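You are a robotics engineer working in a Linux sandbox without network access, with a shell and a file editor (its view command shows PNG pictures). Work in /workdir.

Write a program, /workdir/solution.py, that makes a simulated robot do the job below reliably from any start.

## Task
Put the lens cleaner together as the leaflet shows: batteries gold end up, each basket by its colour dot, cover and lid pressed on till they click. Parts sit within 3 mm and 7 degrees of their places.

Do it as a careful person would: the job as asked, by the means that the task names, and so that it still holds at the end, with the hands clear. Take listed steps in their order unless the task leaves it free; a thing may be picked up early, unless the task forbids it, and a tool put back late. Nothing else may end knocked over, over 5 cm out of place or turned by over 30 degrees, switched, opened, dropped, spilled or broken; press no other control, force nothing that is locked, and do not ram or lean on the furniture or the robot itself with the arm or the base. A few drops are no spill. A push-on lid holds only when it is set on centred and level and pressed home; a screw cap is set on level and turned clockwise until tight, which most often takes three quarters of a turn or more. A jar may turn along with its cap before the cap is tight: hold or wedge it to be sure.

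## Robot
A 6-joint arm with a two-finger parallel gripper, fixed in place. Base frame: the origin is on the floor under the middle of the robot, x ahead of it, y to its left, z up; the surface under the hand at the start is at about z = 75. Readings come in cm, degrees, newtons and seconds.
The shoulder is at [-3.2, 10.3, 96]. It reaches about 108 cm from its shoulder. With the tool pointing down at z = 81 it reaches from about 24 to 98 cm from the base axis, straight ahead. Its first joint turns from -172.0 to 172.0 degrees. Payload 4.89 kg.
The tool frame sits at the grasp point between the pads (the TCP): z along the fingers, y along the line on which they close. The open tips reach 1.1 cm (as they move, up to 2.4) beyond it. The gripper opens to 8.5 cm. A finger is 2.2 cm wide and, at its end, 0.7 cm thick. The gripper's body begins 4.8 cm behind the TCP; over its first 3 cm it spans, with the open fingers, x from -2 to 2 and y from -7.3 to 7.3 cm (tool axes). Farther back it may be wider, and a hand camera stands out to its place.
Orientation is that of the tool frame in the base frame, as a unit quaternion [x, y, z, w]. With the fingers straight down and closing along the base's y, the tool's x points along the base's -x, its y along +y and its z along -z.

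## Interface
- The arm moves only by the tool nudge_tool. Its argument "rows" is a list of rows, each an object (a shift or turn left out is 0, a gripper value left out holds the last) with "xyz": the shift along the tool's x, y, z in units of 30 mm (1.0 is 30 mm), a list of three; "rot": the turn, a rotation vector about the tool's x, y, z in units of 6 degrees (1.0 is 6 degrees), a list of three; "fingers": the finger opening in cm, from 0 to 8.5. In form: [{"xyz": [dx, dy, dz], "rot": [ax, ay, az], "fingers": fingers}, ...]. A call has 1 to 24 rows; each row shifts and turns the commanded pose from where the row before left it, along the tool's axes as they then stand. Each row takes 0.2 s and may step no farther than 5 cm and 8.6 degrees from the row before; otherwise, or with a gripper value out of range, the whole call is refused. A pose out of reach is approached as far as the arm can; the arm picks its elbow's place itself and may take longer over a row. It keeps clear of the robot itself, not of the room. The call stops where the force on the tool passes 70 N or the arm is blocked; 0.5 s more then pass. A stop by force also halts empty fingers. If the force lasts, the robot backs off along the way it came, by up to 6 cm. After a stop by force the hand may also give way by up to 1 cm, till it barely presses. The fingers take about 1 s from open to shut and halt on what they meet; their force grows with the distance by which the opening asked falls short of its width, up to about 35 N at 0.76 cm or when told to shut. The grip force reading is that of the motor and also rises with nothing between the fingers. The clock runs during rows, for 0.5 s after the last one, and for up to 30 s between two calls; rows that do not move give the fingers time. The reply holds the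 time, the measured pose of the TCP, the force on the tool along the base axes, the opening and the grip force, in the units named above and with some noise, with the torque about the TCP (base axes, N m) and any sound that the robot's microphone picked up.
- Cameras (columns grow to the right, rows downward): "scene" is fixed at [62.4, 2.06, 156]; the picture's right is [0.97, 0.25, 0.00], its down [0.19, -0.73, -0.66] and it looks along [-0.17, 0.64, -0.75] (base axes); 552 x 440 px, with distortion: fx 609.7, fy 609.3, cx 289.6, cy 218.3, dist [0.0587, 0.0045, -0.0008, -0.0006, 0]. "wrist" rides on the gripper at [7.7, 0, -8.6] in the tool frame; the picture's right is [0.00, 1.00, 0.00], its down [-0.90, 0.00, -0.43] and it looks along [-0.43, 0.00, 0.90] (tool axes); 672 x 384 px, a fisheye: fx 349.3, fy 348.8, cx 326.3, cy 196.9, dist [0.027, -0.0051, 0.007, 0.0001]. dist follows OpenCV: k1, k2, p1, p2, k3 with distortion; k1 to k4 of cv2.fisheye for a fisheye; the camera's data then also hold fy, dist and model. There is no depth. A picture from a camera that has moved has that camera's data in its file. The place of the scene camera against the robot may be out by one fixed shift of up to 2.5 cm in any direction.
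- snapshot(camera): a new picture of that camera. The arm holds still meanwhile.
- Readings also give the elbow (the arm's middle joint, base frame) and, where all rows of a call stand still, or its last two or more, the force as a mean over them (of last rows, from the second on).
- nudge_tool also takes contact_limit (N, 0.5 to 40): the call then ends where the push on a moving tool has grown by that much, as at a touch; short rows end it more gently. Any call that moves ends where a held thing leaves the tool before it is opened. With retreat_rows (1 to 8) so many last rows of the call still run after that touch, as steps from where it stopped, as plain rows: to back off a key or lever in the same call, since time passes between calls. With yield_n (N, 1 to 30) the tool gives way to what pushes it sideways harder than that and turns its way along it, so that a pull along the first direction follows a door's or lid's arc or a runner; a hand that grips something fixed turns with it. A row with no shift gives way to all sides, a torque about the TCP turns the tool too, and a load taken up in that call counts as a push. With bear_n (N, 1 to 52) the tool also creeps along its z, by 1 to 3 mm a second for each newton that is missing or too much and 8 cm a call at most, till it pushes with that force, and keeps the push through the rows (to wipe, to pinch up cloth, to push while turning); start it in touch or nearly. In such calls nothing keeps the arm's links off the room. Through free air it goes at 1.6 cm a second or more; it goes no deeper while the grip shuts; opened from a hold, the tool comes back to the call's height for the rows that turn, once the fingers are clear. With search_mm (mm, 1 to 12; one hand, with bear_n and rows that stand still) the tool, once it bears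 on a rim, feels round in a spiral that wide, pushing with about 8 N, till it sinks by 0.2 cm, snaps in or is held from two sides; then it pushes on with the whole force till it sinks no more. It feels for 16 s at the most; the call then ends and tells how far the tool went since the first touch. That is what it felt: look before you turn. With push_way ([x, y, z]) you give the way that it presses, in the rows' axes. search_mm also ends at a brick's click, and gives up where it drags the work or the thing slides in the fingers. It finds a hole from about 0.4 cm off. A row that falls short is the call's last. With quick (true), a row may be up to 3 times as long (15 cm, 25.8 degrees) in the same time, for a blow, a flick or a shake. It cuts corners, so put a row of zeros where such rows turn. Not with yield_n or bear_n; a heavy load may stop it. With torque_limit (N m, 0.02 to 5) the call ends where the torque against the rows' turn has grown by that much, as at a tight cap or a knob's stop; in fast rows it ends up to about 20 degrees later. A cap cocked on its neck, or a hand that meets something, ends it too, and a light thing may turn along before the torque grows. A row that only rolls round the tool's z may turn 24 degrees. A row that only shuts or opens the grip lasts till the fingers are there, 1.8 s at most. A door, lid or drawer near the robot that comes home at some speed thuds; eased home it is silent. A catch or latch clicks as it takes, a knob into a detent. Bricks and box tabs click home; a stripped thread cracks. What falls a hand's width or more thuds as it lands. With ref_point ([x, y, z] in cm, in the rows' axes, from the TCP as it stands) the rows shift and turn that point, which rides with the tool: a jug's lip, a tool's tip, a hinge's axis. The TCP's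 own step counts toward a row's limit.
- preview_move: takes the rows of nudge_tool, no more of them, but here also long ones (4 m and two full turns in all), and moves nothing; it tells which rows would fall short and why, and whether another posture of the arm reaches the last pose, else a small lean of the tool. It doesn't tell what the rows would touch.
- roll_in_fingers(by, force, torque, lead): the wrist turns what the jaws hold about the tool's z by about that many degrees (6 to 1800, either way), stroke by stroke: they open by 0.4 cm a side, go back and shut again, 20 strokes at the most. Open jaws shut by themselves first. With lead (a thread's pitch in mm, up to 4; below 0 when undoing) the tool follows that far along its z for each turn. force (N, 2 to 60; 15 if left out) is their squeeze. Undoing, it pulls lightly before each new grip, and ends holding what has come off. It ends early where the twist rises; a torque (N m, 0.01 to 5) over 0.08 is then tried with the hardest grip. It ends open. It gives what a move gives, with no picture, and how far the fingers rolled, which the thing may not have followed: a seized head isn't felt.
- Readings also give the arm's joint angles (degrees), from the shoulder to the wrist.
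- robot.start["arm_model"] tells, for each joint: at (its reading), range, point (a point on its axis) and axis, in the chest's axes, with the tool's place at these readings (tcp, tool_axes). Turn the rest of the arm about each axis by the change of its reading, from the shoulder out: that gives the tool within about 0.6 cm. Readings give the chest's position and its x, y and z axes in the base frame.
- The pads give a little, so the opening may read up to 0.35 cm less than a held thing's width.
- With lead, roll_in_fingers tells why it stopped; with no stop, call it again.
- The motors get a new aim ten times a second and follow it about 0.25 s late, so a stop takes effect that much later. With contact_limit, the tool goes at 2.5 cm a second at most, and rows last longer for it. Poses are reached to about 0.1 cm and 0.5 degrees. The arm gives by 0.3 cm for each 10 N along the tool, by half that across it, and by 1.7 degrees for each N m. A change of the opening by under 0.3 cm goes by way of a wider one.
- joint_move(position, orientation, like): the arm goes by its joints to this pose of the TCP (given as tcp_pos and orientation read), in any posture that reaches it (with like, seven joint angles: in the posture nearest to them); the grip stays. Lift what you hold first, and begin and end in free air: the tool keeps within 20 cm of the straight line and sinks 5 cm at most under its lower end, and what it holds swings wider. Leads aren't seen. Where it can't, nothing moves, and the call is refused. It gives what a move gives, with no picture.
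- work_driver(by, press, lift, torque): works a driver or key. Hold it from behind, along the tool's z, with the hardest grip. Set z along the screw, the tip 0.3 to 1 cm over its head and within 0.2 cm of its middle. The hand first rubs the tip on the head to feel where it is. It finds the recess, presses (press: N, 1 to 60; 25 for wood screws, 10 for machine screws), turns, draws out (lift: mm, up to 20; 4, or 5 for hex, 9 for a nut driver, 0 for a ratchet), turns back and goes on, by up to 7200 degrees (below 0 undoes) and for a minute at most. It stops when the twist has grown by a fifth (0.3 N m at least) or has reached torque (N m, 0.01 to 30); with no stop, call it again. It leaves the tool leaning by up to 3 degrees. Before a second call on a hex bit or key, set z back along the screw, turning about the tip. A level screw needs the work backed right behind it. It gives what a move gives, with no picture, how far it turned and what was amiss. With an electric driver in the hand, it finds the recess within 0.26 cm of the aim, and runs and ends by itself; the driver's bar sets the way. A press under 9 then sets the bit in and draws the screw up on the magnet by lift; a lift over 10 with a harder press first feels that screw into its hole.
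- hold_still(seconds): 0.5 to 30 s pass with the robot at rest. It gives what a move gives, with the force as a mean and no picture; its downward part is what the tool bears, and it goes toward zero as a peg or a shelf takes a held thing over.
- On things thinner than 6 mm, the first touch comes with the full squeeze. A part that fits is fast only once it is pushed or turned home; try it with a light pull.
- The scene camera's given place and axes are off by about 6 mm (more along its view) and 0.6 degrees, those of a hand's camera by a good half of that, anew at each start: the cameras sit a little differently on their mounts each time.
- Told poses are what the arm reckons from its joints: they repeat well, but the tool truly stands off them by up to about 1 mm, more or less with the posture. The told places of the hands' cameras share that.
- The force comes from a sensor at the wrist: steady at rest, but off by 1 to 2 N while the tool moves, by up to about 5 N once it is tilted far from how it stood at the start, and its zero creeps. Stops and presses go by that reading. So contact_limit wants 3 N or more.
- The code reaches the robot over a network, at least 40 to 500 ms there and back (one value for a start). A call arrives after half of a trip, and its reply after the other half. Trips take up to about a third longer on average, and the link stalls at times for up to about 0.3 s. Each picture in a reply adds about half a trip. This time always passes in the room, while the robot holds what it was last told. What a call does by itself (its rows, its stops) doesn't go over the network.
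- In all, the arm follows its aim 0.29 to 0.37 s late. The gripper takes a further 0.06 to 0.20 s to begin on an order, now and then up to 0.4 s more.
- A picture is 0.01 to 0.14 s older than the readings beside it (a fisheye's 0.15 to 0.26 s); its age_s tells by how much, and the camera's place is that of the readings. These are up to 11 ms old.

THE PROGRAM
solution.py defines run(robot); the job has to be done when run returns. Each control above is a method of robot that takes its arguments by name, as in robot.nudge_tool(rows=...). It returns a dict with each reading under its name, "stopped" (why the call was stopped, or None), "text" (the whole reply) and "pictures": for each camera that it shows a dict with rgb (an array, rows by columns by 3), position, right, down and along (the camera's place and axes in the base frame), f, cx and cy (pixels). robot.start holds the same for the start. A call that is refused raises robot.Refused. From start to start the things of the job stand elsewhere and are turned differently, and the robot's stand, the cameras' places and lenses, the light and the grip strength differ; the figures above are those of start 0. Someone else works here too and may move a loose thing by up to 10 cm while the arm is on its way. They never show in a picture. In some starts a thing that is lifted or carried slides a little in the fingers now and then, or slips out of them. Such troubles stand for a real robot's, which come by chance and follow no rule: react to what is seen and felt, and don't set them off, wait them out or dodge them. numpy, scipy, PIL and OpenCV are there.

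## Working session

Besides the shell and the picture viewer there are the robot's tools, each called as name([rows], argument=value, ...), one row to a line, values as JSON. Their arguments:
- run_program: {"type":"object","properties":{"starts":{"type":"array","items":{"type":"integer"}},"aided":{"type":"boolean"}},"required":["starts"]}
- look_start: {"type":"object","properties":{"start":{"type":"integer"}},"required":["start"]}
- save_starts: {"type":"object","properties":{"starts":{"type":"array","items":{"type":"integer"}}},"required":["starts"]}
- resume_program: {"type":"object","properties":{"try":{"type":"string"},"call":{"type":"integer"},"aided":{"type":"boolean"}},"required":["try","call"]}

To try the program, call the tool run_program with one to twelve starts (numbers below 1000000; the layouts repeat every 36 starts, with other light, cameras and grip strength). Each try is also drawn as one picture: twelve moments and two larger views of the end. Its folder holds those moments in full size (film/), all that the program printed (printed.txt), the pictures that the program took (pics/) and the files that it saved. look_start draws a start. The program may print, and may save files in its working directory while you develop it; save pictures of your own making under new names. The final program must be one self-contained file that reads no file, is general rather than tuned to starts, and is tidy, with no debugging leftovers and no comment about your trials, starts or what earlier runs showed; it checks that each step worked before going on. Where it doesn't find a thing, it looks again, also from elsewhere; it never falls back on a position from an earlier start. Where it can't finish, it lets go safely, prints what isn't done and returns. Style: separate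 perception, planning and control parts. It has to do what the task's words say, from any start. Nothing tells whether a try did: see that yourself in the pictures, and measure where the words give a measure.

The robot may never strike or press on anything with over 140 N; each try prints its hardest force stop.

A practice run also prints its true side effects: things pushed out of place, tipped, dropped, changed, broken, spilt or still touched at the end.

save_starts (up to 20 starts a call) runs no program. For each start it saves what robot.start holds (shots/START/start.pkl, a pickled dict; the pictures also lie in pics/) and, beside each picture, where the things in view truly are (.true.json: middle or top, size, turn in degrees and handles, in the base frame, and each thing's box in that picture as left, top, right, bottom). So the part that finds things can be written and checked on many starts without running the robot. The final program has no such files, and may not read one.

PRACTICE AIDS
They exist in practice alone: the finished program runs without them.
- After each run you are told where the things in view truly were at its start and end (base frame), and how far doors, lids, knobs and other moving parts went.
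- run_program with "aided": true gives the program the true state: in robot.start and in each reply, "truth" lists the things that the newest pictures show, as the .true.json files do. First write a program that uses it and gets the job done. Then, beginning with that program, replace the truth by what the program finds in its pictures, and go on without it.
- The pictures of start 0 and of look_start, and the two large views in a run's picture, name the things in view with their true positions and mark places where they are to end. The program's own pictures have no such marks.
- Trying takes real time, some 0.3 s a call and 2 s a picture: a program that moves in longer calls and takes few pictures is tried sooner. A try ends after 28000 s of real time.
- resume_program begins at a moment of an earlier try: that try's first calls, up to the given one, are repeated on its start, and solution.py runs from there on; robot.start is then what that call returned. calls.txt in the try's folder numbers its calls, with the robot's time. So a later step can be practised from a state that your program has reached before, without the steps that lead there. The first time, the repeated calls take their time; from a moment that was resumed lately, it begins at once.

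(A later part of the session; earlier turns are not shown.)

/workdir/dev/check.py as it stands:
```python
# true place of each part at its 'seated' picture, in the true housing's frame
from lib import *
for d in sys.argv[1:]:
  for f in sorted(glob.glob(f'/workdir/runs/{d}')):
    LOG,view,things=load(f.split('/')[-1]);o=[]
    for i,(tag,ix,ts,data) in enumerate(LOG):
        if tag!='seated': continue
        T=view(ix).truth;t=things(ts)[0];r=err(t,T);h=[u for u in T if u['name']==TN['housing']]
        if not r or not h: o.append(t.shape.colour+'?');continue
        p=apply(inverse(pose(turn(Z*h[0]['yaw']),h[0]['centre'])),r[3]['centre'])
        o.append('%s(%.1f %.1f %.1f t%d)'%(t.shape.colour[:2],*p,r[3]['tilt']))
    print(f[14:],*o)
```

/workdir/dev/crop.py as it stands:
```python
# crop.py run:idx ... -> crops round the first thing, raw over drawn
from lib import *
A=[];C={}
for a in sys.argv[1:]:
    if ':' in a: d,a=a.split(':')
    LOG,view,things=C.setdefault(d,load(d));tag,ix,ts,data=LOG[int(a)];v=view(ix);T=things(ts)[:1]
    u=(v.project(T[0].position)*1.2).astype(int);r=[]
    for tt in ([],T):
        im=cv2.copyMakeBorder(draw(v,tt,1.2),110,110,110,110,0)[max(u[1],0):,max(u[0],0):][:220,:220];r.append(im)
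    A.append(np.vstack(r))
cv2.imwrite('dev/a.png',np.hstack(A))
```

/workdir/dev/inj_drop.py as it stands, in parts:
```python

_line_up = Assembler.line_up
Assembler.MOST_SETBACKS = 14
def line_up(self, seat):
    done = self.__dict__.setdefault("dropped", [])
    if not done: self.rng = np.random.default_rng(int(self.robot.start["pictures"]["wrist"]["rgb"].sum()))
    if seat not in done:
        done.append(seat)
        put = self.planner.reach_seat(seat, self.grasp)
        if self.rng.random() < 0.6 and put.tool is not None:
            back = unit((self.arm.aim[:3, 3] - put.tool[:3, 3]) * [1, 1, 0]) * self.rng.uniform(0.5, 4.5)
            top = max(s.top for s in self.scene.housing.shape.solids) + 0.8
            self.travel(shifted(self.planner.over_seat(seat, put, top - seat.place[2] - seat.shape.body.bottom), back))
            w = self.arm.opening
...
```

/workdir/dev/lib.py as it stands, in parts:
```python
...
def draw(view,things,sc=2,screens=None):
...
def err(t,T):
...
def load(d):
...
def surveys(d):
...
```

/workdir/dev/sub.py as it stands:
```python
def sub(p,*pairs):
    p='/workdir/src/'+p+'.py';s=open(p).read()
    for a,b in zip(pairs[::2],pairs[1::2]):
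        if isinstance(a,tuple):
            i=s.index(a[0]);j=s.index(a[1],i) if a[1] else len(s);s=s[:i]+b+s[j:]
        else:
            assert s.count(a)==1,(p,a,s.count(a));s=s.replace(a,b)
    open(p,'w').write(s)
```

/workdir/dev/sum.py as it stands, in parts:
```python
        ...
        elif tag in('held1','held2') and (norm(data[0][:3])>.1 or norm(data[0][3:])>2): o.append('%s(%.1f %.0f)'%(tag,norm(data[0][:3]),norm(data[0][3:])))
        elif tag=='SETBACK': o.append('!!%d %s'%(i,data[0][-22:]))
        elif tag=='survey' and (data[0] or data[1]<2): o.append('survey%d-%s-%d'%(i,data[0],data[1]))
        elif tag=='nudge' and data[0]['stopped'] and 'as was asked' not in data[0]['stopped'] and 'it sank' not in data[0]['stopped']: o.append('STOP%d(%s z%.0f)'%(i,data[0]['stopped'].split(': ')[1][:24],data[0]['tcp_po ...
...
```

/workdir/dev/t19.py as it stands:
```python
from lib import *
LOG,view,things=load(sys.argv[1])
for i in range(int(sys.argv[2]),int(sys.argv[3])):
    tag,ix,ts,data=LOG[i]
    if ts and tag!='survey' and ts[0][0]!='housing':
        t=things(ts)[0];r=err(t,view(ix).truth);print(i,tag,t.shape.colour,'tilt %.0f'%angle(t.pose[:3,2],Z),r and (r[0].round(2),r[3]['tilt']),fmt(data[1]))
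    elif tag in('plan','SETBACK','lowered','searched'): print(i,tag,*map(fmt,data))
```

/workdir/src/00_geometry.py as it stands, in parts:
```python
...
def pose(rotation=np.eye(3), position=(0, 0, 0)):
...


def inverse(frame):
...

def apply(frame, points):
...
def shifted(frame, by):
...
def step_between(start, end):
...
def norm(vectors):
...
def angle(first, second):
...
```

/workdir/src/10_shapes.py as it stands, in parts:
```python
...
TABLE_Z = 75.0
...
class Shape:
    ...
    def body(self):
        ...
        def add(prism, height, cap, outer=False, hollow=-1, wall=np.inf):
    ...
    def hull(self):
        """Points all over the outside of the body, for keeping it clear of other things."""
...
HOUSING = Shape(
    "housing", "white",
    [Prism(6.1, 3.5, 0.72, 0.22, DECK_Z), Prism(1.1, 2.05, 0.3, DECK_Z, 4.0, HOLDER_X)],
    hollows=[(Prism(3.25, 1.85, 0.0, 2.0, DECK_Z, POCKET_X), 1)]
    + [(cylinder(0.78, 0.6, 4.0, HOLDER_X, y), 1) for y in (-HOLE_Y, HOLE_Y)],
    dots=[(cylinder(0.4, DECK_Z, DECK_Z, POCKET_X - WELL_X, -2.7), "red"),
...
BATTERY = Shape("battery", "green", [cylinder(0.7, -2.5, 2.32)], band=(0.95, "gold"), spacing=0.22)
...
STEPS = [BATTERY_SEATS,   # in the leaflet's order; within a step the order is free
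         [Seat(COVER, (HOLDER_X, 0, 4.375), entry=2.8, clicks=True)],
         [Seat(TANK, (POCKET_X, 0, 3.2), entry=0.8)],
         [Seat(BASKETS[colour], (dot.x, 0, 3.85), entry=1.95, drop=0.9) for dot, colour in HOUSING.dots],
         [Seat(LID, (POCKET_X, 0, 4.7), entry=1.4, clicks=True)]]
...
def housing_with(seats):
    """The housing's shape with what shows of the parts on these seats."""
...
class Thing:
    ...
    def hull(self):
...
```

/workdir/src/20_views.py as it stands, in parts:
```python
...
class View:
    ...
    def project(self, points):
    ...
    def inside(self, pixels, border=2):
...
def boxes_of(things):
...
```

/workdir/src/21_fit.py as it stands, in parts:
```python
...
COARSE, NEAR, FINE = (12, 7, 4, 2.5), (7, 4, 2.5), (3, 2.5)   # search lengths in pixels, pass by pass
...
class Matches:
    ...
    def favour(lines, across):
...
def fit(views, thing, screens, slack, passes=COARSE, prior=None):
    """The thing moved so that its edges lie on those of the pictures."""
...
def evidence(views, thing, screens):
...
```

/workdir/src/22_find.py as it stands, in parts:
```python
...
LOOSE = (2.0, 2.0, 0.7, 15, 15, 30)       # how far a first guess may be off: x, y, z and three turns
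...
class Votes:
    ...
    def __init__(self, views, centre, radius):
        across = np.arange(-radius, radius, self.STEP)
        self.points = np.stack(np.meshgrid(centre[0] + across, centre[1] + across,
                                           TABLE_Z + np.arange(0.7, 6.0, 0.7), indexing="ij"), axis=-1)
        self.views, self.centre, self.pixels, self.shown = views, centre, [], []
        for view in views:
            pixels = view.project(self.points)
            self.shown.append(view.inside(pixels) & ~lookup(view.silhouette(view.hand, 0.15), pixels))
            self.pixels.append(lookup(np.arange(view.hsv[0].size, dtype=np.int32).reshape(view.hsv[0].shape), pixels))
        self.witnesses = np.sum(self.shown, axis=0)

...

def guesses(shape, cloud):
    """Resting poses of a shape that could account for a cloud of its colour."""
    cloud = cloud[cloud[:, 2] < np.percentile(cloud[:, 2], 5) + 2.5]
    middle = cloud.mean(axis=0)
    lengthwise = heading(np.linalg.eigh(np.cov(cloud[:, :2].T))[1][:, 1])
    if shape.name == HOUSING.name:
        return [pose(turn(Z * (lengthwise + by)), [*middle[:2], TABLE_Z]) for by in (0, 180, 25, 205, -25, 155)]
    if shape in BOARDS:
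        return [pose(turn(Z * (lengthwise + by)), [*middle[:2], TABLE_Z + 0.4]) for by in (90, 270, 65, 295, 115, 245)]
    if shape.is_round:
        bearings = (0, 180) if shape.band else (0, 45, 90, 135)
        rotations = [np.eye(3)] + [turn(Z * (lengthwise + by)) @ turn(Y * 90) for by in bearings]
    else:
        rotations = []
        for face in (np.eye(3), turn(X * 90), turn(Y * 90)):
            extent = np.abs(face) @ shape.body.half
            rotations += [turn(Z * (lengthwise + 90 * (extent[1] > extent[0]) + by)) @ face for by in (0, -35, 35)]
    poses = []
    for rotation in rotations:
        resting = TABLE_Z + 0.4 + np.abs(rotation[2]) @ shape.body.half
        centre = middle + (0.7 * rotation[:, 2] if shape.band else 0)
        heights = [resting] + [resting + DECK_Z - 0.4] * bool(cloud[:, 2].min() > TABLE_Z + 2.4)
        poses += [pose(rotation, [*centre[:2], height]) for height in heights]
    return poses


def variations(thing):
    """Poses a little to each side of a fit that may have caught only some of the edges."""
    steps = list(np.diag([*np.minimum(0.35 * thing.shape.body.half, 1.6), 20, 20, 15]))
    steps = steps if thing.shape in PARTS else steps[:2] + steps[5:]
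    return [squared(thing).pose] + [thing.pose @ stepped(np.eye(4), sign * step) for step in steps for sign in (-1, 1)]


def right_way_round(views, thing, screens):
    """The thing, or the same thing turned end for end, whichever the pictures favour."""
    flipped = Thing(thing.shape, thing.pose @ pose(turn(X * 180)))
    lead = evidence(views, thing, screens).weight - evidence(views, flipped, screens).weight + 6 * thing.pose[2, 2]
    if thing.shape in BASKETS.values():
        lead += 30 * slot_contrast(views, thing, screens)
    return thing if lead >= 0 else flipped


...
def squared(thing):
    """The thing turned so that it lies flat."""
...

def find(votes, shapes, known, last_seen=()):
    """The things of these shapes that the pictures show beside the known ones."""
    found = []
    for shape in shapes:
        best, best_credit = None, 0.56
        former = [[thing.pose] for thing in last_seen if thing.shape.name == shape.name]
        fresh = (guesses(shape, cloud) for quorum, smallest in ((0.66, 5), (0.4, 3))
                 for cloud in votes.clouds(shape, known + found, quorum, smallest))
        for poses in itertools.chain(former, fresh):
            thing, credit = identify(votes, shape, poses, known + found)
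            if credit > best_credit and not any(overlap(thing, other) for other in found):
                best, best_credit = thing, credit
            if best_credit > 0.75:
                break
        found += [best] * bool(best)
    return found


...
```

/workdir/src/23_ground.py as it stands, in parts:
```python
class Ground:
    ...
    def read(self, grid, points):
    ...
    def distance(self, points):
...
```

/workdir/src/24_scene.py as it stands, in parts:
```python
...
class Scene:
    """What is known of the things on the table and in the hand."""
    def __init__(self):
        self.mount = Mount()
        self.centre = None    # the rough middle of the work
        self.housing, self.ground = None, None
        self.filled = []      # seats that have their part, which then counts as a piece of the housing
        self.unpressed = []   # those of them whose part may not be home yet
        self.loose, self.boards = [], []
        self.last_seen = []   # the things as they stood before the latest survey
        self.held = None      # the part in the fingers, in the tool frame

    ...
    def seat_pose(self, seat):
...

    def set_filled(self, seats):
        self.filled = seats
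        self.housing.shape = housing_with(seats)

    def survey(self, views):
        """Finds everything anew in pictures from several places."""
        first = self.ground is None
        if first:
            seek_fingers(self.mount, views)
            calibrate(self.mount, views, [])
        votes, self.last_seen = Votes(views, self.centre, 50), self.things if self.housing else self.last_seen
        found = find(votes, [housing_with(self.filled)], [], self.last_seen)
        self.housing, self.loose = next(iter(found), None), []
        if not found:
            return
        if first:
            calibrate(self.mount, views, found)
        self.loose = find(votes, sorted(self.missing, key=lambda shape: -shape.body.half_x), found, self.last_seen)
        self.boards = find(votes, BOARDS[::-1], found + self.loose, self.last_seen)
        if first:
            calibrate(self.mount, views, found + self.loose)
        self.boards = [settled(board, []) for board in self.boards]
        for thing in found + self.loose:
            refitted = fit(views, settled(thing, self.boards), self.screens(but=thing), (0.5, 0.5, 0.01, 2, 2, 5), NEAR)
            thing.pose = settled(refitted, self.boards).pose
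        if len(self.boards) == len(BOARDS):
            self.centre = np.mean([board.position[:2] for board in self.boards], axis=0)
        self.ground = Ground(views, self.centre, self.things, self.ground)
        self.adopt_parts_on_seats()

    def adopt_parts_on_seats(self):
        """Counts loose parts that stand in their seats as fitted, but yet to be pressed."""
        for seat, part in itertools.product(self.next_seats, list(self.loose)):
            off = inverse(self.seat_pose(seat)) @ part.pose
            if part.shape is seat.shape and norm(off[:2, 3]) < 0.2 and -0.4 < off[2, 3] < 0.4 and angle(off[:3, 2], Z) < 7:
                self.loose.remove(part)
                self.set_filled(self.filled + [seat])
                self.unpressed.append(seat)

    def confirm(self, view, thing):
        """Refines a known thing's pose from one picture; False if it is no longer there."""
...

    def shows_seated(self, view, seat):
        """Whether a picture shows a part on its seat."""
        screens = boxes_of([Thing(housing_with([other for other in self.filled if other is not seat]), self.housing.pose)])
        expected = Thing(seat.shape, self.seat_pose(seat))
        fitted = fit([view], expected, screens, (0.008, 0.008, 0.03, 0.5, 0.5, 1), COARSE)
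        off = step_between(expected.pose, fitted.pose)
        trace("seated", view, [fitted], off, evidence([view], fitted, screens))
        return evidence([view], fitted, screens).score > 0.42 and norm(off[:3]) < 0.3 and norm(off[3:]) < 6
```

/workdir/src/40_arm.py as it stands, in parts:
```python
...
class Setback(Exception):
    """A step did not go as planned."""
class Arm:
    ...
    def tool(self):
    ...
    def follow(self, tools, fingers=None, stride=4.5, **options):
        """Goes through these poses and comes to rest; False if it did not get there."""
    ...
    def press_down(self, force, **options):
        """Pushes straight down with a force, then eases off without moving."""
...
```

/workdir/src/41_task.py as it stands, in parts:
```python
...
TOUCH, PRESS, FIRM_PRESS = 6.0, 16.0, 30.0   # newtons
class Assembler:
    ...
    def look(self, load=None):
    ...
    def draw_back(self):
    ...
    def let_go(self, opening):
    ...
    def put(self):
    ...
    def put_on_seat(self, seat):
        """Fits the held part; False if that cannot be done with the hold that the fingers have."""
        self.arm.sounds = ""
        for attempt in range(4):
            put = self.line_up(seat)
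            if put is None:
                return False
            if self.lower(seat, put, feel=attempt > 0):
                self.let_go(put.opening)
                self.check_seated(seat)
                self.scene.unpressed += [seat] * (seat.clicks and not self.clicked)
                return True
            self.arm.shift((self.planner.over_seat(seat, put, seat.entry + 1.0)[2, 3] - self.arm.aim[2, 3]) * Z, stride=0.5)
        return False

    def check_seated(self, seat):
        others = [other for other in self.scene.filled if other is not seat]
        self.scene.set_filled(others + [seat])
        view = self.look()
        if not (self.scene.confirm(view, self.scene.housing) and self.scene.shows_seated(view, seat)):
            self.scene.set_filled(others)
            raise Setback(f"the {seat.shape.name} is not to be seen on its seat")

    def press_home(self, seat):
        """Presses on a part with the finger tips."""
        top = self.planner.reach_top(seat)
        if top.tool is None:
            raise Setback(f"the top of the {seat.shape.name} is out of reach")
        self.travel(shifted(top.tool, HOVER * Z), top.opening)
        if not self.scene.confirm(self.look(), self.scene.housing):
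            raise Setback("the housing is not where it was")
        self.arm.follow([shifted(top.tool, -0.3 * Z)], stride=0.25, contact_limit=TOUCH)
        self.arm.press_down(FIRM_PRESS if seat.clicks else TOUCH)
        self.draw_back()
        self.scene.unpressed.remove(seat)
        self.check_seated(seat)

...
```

View /workdir/dev/a.png

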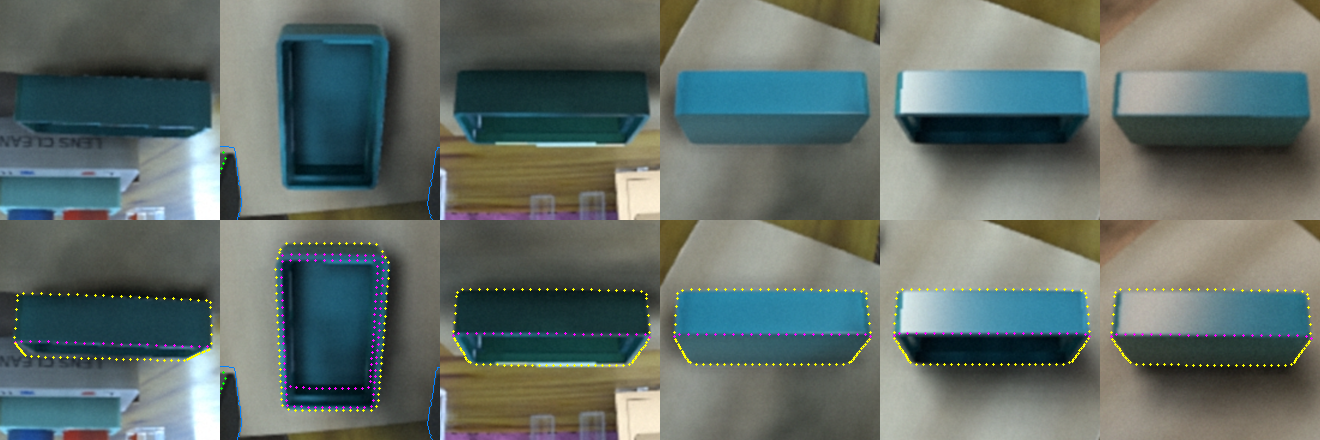

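```bash
cd /workdir; cat > /tmp/e.py <<'E'
exec(open('dev/sub.py').read())
sub('22_find',
'''"""The thing, or the same thing turned end for end, whichever the pictures favour."""''',
'''"""The thing, or the same thing turned end for end if the pictures clearly favour that."""''',
' + 6 * thing.pose[2, 2]','','return thing if lead >= 0 else flipped','return thing if lead > -5 else flipped',
'''        best, best_credit = None, 0.56
''','''        best, best_credit = None, 0.33 if shape.name == HOUSING.name else 0.56   # a part may lie on the housing
''',
'''    return [squared(thing).pose] + [''','''    flat = squared(thing)
    grounded = [shifted(flat.pose, (TABLE_Z + height - flat.hull[:, 2].min()) * Z) for height in (0, 0.8)]
    return grounded + [''')
sub('24_scene',
'''        self.loose = find(votes, sorted(''','''        for seat in self.next_seats:
            if seat.shape in self.missing and self.shows_seated(views, seat, 0.55):
                self.adopt(seat)
        self.loose = find(votes, sorted(''',
'''    def adopt_parts_on_seats(self):
        """Counts loose parts that stand in their seats as fitted, but yet to be pressed."""
''','''    def adopt(self, seat):
        """Counts a part that turns out to stand in its seat as fitted, but yet to be pressed."""
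        self.set_filled(self.filled + [seat])
        self.unpressed.append(seat)

    def adopt_parts_on_seats(self):
''',
'''                self.set_filled(self.filled + [seat])
                self.unpressed.append(seat)
''','''                self.adopt(seat)
''',
('''    def shows_seated''',None),
'''    def shows_seated(self, views, seat, enough=0.4):
        """Whether pictures show a part on its seat."""
        screens = boxes_of([Thing(housing_with([other for other in self.filled if other is not seat]), self.housing.pose)])
        expected = Thing(seat.shape, self.seat_pose(seat))
        fitted = fit(views, expected, screens, (0.008, 0.008, 0.03, 0.5, 0.5, 1), COARSE)
        off = step_between(expected.pose, fitted.pose)
        trace("seated" if len(views) == 1 else "seat?", views[0], [fitted], off, evidence(views, fitted, screens))
        return evidence(views, fitted, screens).score > enough and norm(off[:3]) < 0.3 and norm(off[3:]) < 6


''')
E
python /tmp/e.py
cat > dev/t20.py <<'E'
# seat test on every recorded survey: score where truly seated / not
exec(open('/workdir/dev/lib.py').read())
import collections
seats=[s for st in STEPS for s in st];R=collections.defaultdict(list)
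def trace(tag,v,t,off,ev): R[seat.shape.colour,true].append((round(float(ev.score),2),round(float(norm(off[:3])),1)))
for d in [f[5:] for p in sys.argv[1:] for f in sorted(glob.glob('runs/'+p))]:
    LOG,view,things=load(d);last=None
    for i,W,T,c in surveys(d):
        if len(W)>6: continue
        h=[things(l[2])[0] for l in LOG[:i+1] if l[2] and l[2][0][0]=='housing'][-1];sc=Scene();sc.housing=h
        sc.set_filled([s for s in seats if any(abs(q.x-s.place[0])+abs(q.y-s.place[1])+abs(q.top-s.place[2]-s.shape.body.top)<.01 for q in h.shape.solids)])
        TT=sum([w.truth for w in W],[])
        for seat in sc.next_seats:
            r=err(Thing(seat.shape,sc.seat_pose(seat)),TT);true=bool(r and norm(r[0])<.4)
            sc.shows_seated(W,seat)
        for seat in sc.filled[-1:]:
            true=True;sc.shows_seated(W,seat)
for k in sorted(R): print(k,len(R[k]),sorted(R[k])[:6] if k[1] else sorted(R[k])[-14:])
E
python dev/t20.py '013_*' '012_*'; python dev/t18.py 013_start36:334:housing 013_start39:241:housing 013_start44:129:housing 013_start41:147:battery 013_start36:45:battery 2>&1 | sed 's/np.float64//g; s/\([0-9]\.[0-9][0-9]\)[0-9]*/\1/g' | grep -v "75.   \]"
```

```text
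('blue', False) 7 [(0.06, 0.0), (0.06, 0.0), (0.06, 0.0), (0.06, 0.1), (0.07, 0.1), (0.47, 0.0), (0.52, 0.0)]
('blue', True) 10 [(0.06, 0.0), (0.08, 0.0), (0.09, 0.0), (0.09, 0.0), (0.09, 0.0), (0.09, 0.0)]
('green', False) 53 [(0.11, 0.0), (0.11, 0.0), (0.11, 0.0), (0.11, 0.0), (0.11, 0.0), (0.12, 0.0), (0.12, 0.0), (0.12, 0.0), (0.13, 0.0), (0.13, 0.0), (0.15, 0.0), (0.15, 0.0), (0.16, 0.0), (0.18, 0.0)]
('green', True) 34 [(0.7, 0.0), (0.72, 0.0), (0.72, 0.0), (0.72, 0.0), (0.72, 0.0), (0.72, 0.0)]
('mint', False) 23 [(0.29, 0.2), (0.3, 0.0), (0.3, 0.0), (0.3, 0.0), (0.3, 0.1), (0.31, 0.0), (0.32, 0.0), (0.41, 0.1), (0.42, 0.1), (0.42, 0.2), (0.43, 0.2), (0.45, 0.0), (0.45, 0.1), (0.7, 0.1)]
('mint', True) 4 [(0.81, 0.1), (0.84, 0.2), (0.85, 0.1), (0.86, 0.2)]
('red', False) 4 [(0.06, 0.0), (0.06, 0.0), (0.06, 0.0), (0.06, 0.1)]
('red', True) 3 [(0.6, 0.0), (0.7, 0.0), (0.72, 0.0)]
('slate', False) 1 [(0.17, 0.0)]
('slate', True) 23 [(0.72, 0.0), (0.79, 0.1), (0.8, 0.0), (0.8, 0.1), (0.81, 0.0), (0.81, 0.0)]
('teal', False) 10 [(0.23, 0.1), (0.24, 0.1), (0.27, 0.2), (0.29, 0.2), (0.32, 0.0), (0.32, 0.1), (0.34, 0.0), (0.34, 0.2), (0.35, 0.2), (0.38, 0.2)]
013_start36:334:housing 347
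   [49.15 49.49 74.85] [49.05 49.45 74.71] 1 34 0.47 Evidence(edges=(0.62), colour=(0.77), vivid=(0.36), samples=1385)
   -> True 6 [] [('housing', array([-0.14,  0.05,  0.  ]), 0), ('tank lid', array([-0.55,  0.95, -1.33]), 79)]
013_start39:241:housing 254
   [64.55 67.79 74.96] [64.50 67.74 74.91] 0 35 0.53 Evidence(edges=(0.72), colour=(0.73), vivid=(0.32), samples=1457)
   -> True 3 [] [('housing', array([-0.02,  0.02,  0.  ]), 0), ('rinsing tank', array([-0.09,  0.  , -0.11]), 0)]
013_start44:129:housing 142
   [65.46 46.65 74.93] [65.49 46.61 74.98] 0 -63 0.45 Evidence(edges=(0.68), colour=(0.75), vivid=(0.22), samples=1419)
   -> True 3 [] [('housing', array([-0.02,  0.02,  0.  ]), 0), ('rinsing tank', array([ 0.  , -0.05, -0.05]), 0)]
013_start41:147:battery 160
   -> True 2 [] [('housing', array([-0.02,  0.01,  0.  ]), 0)]
013_start36:45:battery 58
   [52.77 54.94 77.81 ] [52.99 55.06 76.41] 4 14 0.49 Evidence(edges=(0.51), colour=(0.31), vivid=(0.25), samples=323)
   [53.00 55.18  77.81 ] [52.57 54.59 76.45] 13 19 0.51 Evidence(edges=(0.43), colour=(0.22), vivid=(0.18), samples=388)
   -> True 1 ['battery'] [('housing', array([-0.04, -0.05,  0.  ]), 0)]
```

```bash
cd /workdir; sed -i 's/^            sc.shows_seated(W,seat)$/            sc.shows_seated(W,seat)\n            if not true and R[seat.shape.colour,true][-1][0]>.46: print(d,i,seat.shape.name,r and r[:3])/' dev/t20.py; python dev/t20.py '013_*' | grep start; cat > dev/t21.py <<'E'
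exec(open('/workdir/dev/lib.py').read())
i,W,T,c=[s for s in surveys('013_start36') if s[0]>=45][0];TT=sum([w.truth for w in W],[])
P=[u['centre'] for u in TT if u['name']=='green battery' and u['centre'][2]<78][0];print(P)
t=Thing(BATTERY,pose(position=P));sc=boxes_of(T[:1]);r=[];r2=[]
b=fit(W,Thing(BATTERY,pose(position=[52.77,54.94,77.81])),sc,LOOSE);print(b.position)
for v in W:
    print(round(norm(v.eye-P)),evidence([v],t,sc))
    for tt,rr in ((t,r),(b,r2)):
      u=(v.project(t.position)*3).astype(int);im=cv2.copyMakeBorder(draw(v,[tt,T[0]],3),110,110,110,110,0)
      rr.append(im[u[1]:u[1]+220,u[0]:u[0]+220] if v.inside(u/3) else np.zeros((220,220,3),np.uint8))
cv2.imwrite('dev/a.png',np.vstack([np.hstack(r),np.hstack(r2)]))
E
python dev/t21.py | sed 's/np.float64//g; s/\([0-9]\.[0-9][0-9]\)[0-9]*/\1/g'
```

```text
013_start36 195 rinsing tank (array([-0.055, -0.182, -0.4  ]), np.float64(-14.99988540334746), np.float64(1.2009379719926727))
013_start38 213 blue basket (array([-0.04 ,  0.401, -1.35 ]), np.float64(-33.999885403347456), 0)
013_start39 507 blue basket (array([-0.546, -0.202, -1.45 ]), np.float64(-53.999885403347456), 0)Traceback (most recent call last):
  File "/workdir/dev/t21.py", line 3, in <module>
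    P=[u['centre'] for u in TT if u['name']=='green battery' and u['centre'][2]<78][0];print(P)
      ~~~~~~~~~~~~~~~~~~~~~~~~~~~~~~~~~~~~~~~~~~~~~~~~~~~~~~~~~~~~~~~~~~~~~~~~~~~~~^^^
IndexError: list index out of range
```

View /workdir/dev/a.png

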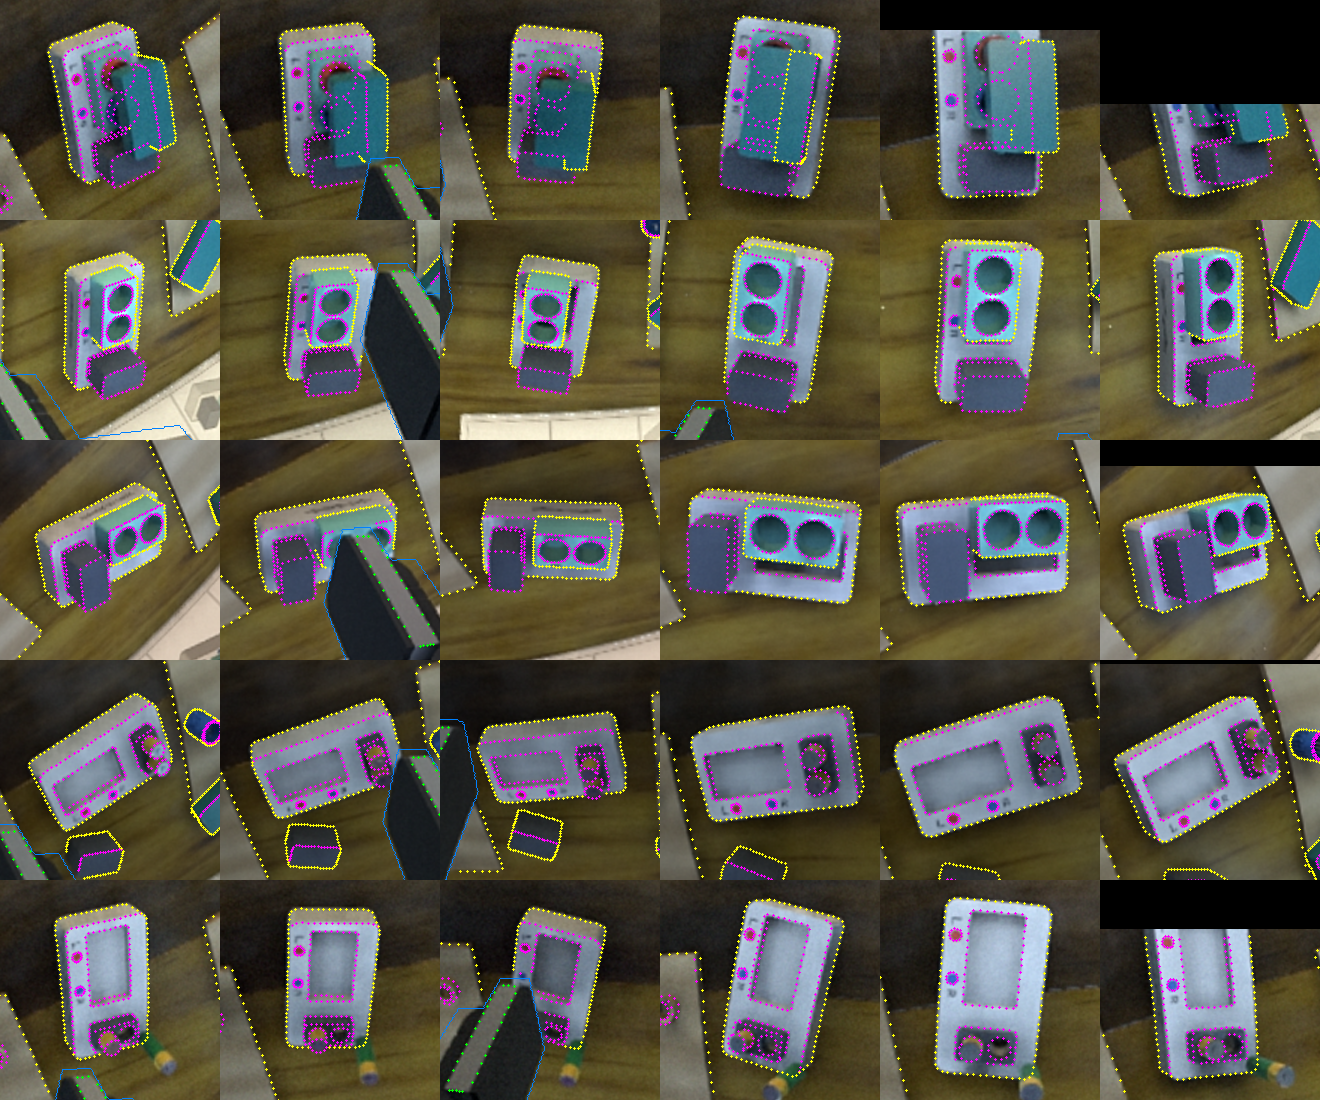

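```bash
cd /workdir; python - <<'E'
exec(open('/workdir/dev/lib.py').read())
i,W,T,c=[s for s in surveys('013_start36') if s[0]>=45][0];TT=sum([w.truth for w in W],[])
print({str(u) for u in TT if u['name']=='green battery'})
E
python dev/t19.py 013_start36 85 125
```

```text
{"{'name': 'green battery', 'centre': [52.9, 55.0, 80.3], 'size': [1.4, 1.4, 5.0], 'yaw': 32.0, 'tilt': 0, 'foot_top_z': [77.8, 82.8]}", "{'name': 'green battery', 'centre': [53.7, 50.6, 78.1], 'size': [1.4, 1.4, 5.0], 'yaw': -158.0, 'tilt': 0, 'foot_top_z': [75.6, 80.6]}"}
89 confirm green tilt 180 (array([-0.23,  0.09, -2.98]), 0) (0.43, 0.53, 0.75, 43)
90 SETBACK the battery is not where it was
120 confirm green tilt 0 (array([-0.05,  0.04, -0.15]), 0) (0.72, 0.78, 0.94, 44)
122 plan battery True 1.47 1.40 0.08 0.00
```

```bash
cd /workdir; cat > /tmp/e.py <<'E'
exec(open('dev/sub.py').read())
sub('22_find',
'np.arange(0.7, 6.0, 0.7)','np.arange(0.7, 7.5, 0.7)',
('''def guesses(shape, cloud):''','''    lengthwise = '''),
'''def guesses(shape, cloud, known):
    """Poses of a shape, on the table or on the housing, that could account for a cloud of its colour."""
    floors = {round(solid.top) for thing in known for solid in thing.shape.solids
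              if thing.shape.name == HOUSING.name and solid.distance(apply(inverse(thing.pose), cloud)).min() < 1}
    layers = {floor: cloud[np.abs(cloud[:, 2] - TABLE_Z - floor - 1.3) < 1.4] for floor in [0.4, *floors]}
    return [guess for floor, layer in layers.items() if len(layer) >= 3 for guess in guesses_on(floor, shape, layer)]


def guesses_on(floor, shape, cloud):
    """Resting poses of a shape at a cloud, on something this high over the table."""
    middle = cloud.mean(axis=0)
''',
('''        resting = TABLE_Z + 0.4''','''    return poses
'''),
'''        centre = middle + (0.7 * rotation[:, 2] if shape.band else 0)
        poses.append(pose(rotation, [*centre[:2], TABLE_Z + floor + np.abs(rotation[2]) @ shape.body.half]))
''',
'guesses(shape, cloud) for quorum','guesses(shape, cloud, known) for quorum',
'itertools.chain(former, fresh)','itertools.chain(former, filter(None, fresh))')
sub('24_scene',
'''        for seat in self.next_seats:
            if seat.shape in self.missing and self.shows_seated(views, seat, 0.55):
                self.adopt(seat)
''','''        self.seek_on_seats(views, 0.62)
''',
'''        self.adopt_parts_on_seats()
''','''        self.adopt_parts_on_seats()
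        self.seek_on_seats(views, 0.45)
''',
'''    def adopt_parts_on_seats(self):
''','''    def seek_on_seats(self, views, enough):
        for seat in self.next_seats:
            if seat.shape in self.missing and self.shows_seated(views, seat, enough):
                self.adopt(seat)

    def adopt_parts_on_seats(self):
''')
E
python /tmp/e.py; python dev/t18.py 013_start36:334:none 013_start36:45:none 013_start36:195:none 013_start38:213:none 013_start39:507:none 013_start38:258:none 013_start45:113:none 013_start41:72:none 013_start39:165:none 2>&1 | cut -c1-260;  OMP_NUM_THREADS=1 python dev/t15.py '012_*' '010_*'
```

```text
013_start36:334:none 347
   -> True 6 [] [('housing', array([-0.13,  0.05,  0.  ]), 0), ('tank lid', array([-0.1 ,  0.02, -0.24]), -6)]
013_start36:45:none 58
   -> True 1 [] [('housing', array([-0.04, -0.05,  0.  ]), 0), ('battery', array([-0.05, -0.02, -0.12]), 0)]
013_start36:195:none 195
   -> True 4 [] [('housing', array([-0.1 ,  0.03,  0.  ]), 0)]
013_start38:213:none 213
   -> True 5 [] [('housing', array([ 0.01, -0.01,  0.  ]), 0), ('blue basket', array([0.03, 0.  , 0.03]), 0)]
013_start39:507:none 507
   -> True 5 [] [('housing', array([-0.04,  0.05,  0.  ]), 0), ('blue basket', array([-0.07, -0.01, -0.19]), 4)]
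013_start38:258:none 258
   -> True 6 [] [('housing', array([ 0.  , -0.02,  0.  ]), 0), ('tank lid', array([-0.  , -0.14,  0.03]), 2)]
013_start45:113:none 126
   -> True 3 [] [('housing', array([-0.08, -0.  ,  0.  ]), 0), ('rinsing tank', array([-0.07, -0.03, -0.08]), 0)]
013_start41:72:none 85
   -> True 1 [] [('housing', array([-0.02,  0.01,  0.  ]), 0), ('battery', array([-0.01,  0.01, -0.05]), 0)]
013_start39:165:none 178
   -> True 2 [] [('housing', array([-0.06, -0.06,  0.  ]), 0)]
battery [(0.75, '20'), (0.77, '012/6'), (0.78, '35'), (0.79, '010/15')] false [0.27, 0.3, 0.34]
battery cover [(0.76, '33'), (0.78, '29'), (0.78, '012/29'), (0.79, '012/22')] false [0.36, 0.49, 0.51]
rinsing tank [(0.84, '012/22'), (0.84, '010/14'), (0.85, '012/29'), (0.86, '29')] false [0.48, 0.49]
red basket [(0.71, '1'), (0.71, '012/19'), (0.71, '012/19'), (0.71, '012/35')] false [0.13, 0.14, 0.16]
blue basket [(0.69, '012/29'), (0.69, '012/29'), (0.71, '29'), (0.71, '29')] false [0.5, 0.5, 0.5]
tank lid [(0.86, '012/26'), (0.86, '010/15'), (0.87, '010/25'), (0.87, '010/28')] false []
wide board [(0.73, '29'), (0.73, '29'), (0.77, '012/22'), (0.78, '012/34')] false [0.32, 0.32, 0.45]
ringed board [(0.68, '7'), (0.68, '7'), (0.68, '29'), (0.68, '29')] false [0.53, 0.53, 0.55]
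housing [(0.81, '010/27'), (0.82, '7'), (0.83, '012/24'), (0.83, '010/25')] false [0.13, 0.21]
time 7.865816272222078 18.78346610069275
```

```bash
cd /workdir; cat > /tmp/e.py <<'E'
exec(open('dev/sub.py').read())
sub('24_scene',
'''        self.loose = find(votes, sorted(self.missing, key=lambda shape: -shape.body.half_x), found, self.last_seen)
''','''        likely = self.last_seen + [Thing(seat.shape, self.seat_pose(seat)) for seat in self.next_seats]
        self.loose = find(votes, sorted(self.missing, key=lambda shape: -shape.body.half_x), found, likely)
''',
'''    def seek_on_seats(self, views, enough):
        for seat in self.next_seats:
            if seat.shape in self.missing and self.shows_seated(views, seat, enough):
''','''    def seek_on_seats(self, views, enough):
        """Adopts the round parts that stand in their seats, where too little of them shows for a search."""
        for seat in self.next_seats:
            if seat.shape.is_round and seat.shape in self.missing and self.shows_seated(views, seat, enough):
''',
'''            if part.shape is seat.shape and norm(off[:2, 3]) < 0.2 and -0.4 < off[2, 3] < 0.4 and angle(off[:3, 2], Z) < 7:
''','''            in_place = norm(off[:2, 3]) < 0.2 and abs(off[2, 3]) < 0.4 and angle(off[:3, 2], Z) < 7
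            if part.shape is seat.shape and in_place and seat not in self.jammed:
''',
'''        self.loose, self.boards = [], []
''','''        self.jammed = set()   # seats whose part would not go home and has to come off again
        self.loose, self.boards = [], []
''')
sub('22_find','def find(votes, shapes, known, last_seen=()):','def find(votes, shapes, known, likely):',
'"""The things of these shapes that the pictures show beside the known ones."""','"""The things of these shapes that the pictures show beside the known ones; likely places are tried first."""',
'for thing in last_seen if','for thing in likely if')
sub('41_task',
'''        self.arm.follow([shifted(top.tool, -0.3 * Z)], stride=0.25, contact_limit=TOUCH)
        self.arm.press_down(FIRM_PRESS if seat.clicks else TOUCH)
        self.draw_back()
        self.scene.unpressed.remove(seat)
''','''        self.arm.sounds = ""
        self.arm.follow([shifted(top.tool, -0.3 * Z)], stride=0.25, contact_limit=TOUCH)
        self.arm.press_down(FIRM_PRESS if seat.clicks else TOUCH)
        home = self.clicked or self.arm.tool[2, 3] - top.tool[2, 3] < 0.22
        trace("top", None, None, step_between(top.tool, self.arm.tool), self.arm.sounds)
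        self.draw_back()
        self.scene.unpressed.remove(seat)
        if not home:
            self.scene.jammed.add(seat)
            self.scene.vacate(seat)
            raise Setback(f"the {seat.shape.name} does not go home")
''',
'''                self.let_go(put.opening)
                self.check_seated(seat)
''','''                self.let_go(put.opening)
                self.scene.fill(seat)
                self.check_seated(seat)
''',
('''    def check_seated''','''    def press_home'''),
'''    def check_seated(self, seat):
        view = self.look()
        if not (self.scene.confirm(view, self.scene.housing) and self.scene.shows_seated([view], seat)):
            self.scene.vacate(seat)
            raise Setback(f"the {seat.shape.name} is not to be seen on its seat")

''')
sub('24_scene',
'''    def set_filled(self, seats):
        self.filled = seats
        self.housing.shape = housing_with(seats)
''','''    def set_filled(self, seats):
        self.filled = seats
        self.housing.shape = housing_with(seats)

    def fill(self, seat):
        self.jammed.discard(seat)
        self.set_filled(self.filled + [seat])

    def vacate(self, seat):
        self.set_filled([other for other in self.filled if other is not seat])
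''','''        self.set_filled(self.filled + [seat])
        self.unpressed.append(seat)
''','''        self.fill(seat)
        self.unpressed.append(seat)
''')
E
python /tmp/e.py; python dev/t18.py 013_start36:195:none 013_start41:147:none 011_start7:152:none | cut -c1-260
python - <<'E'
import re
s=open('/workdir/dev/sum.py').read()
s=s.replace("        elif tag=='SETBACK': o.append('!!%d %s'%(i,data[0][-22:]))","        elif tag=='top': o.append('TOP(%.2f %s)'%(data[0][2],data[1]))\n        elif tag=='SETBACK': o.append('!!%d %s'%(i,'slip' if 'slipped' in data[0] else data[0][-22:]))")
s=s.replace("o.append('survey%d-%s-%d'%(i,data[0],data[1]))","o.append('?%d'%i)")
open('/workdir/dev/sum.py','w').write(s)
E
sed -i 's/MOST_SETBACKS = 14/MOST_SETBACKS = 12; Assembler.MOST_ACTIONS = 60/' dev/inj_drop.py; dev/build.sh dev/inj_drop.py
```

```text
013_start36:195:none 195
   -> True 3 [] [('housing', array([-0.1 ,  0.01,  0.  ]), 0), ('rinsing tank', array([-0.09, -0.04, -0.23]), 1)]
013_start41:147:none 160
   -> True 2 [] [('housing', array([-0.02,  0.01,  0.  ]), 0)]
011_start7:152:none 152
   -> True 6 [] [('housing', array([0.09, 0.02, 0.  ]), 0)]
1964 solution.py
```

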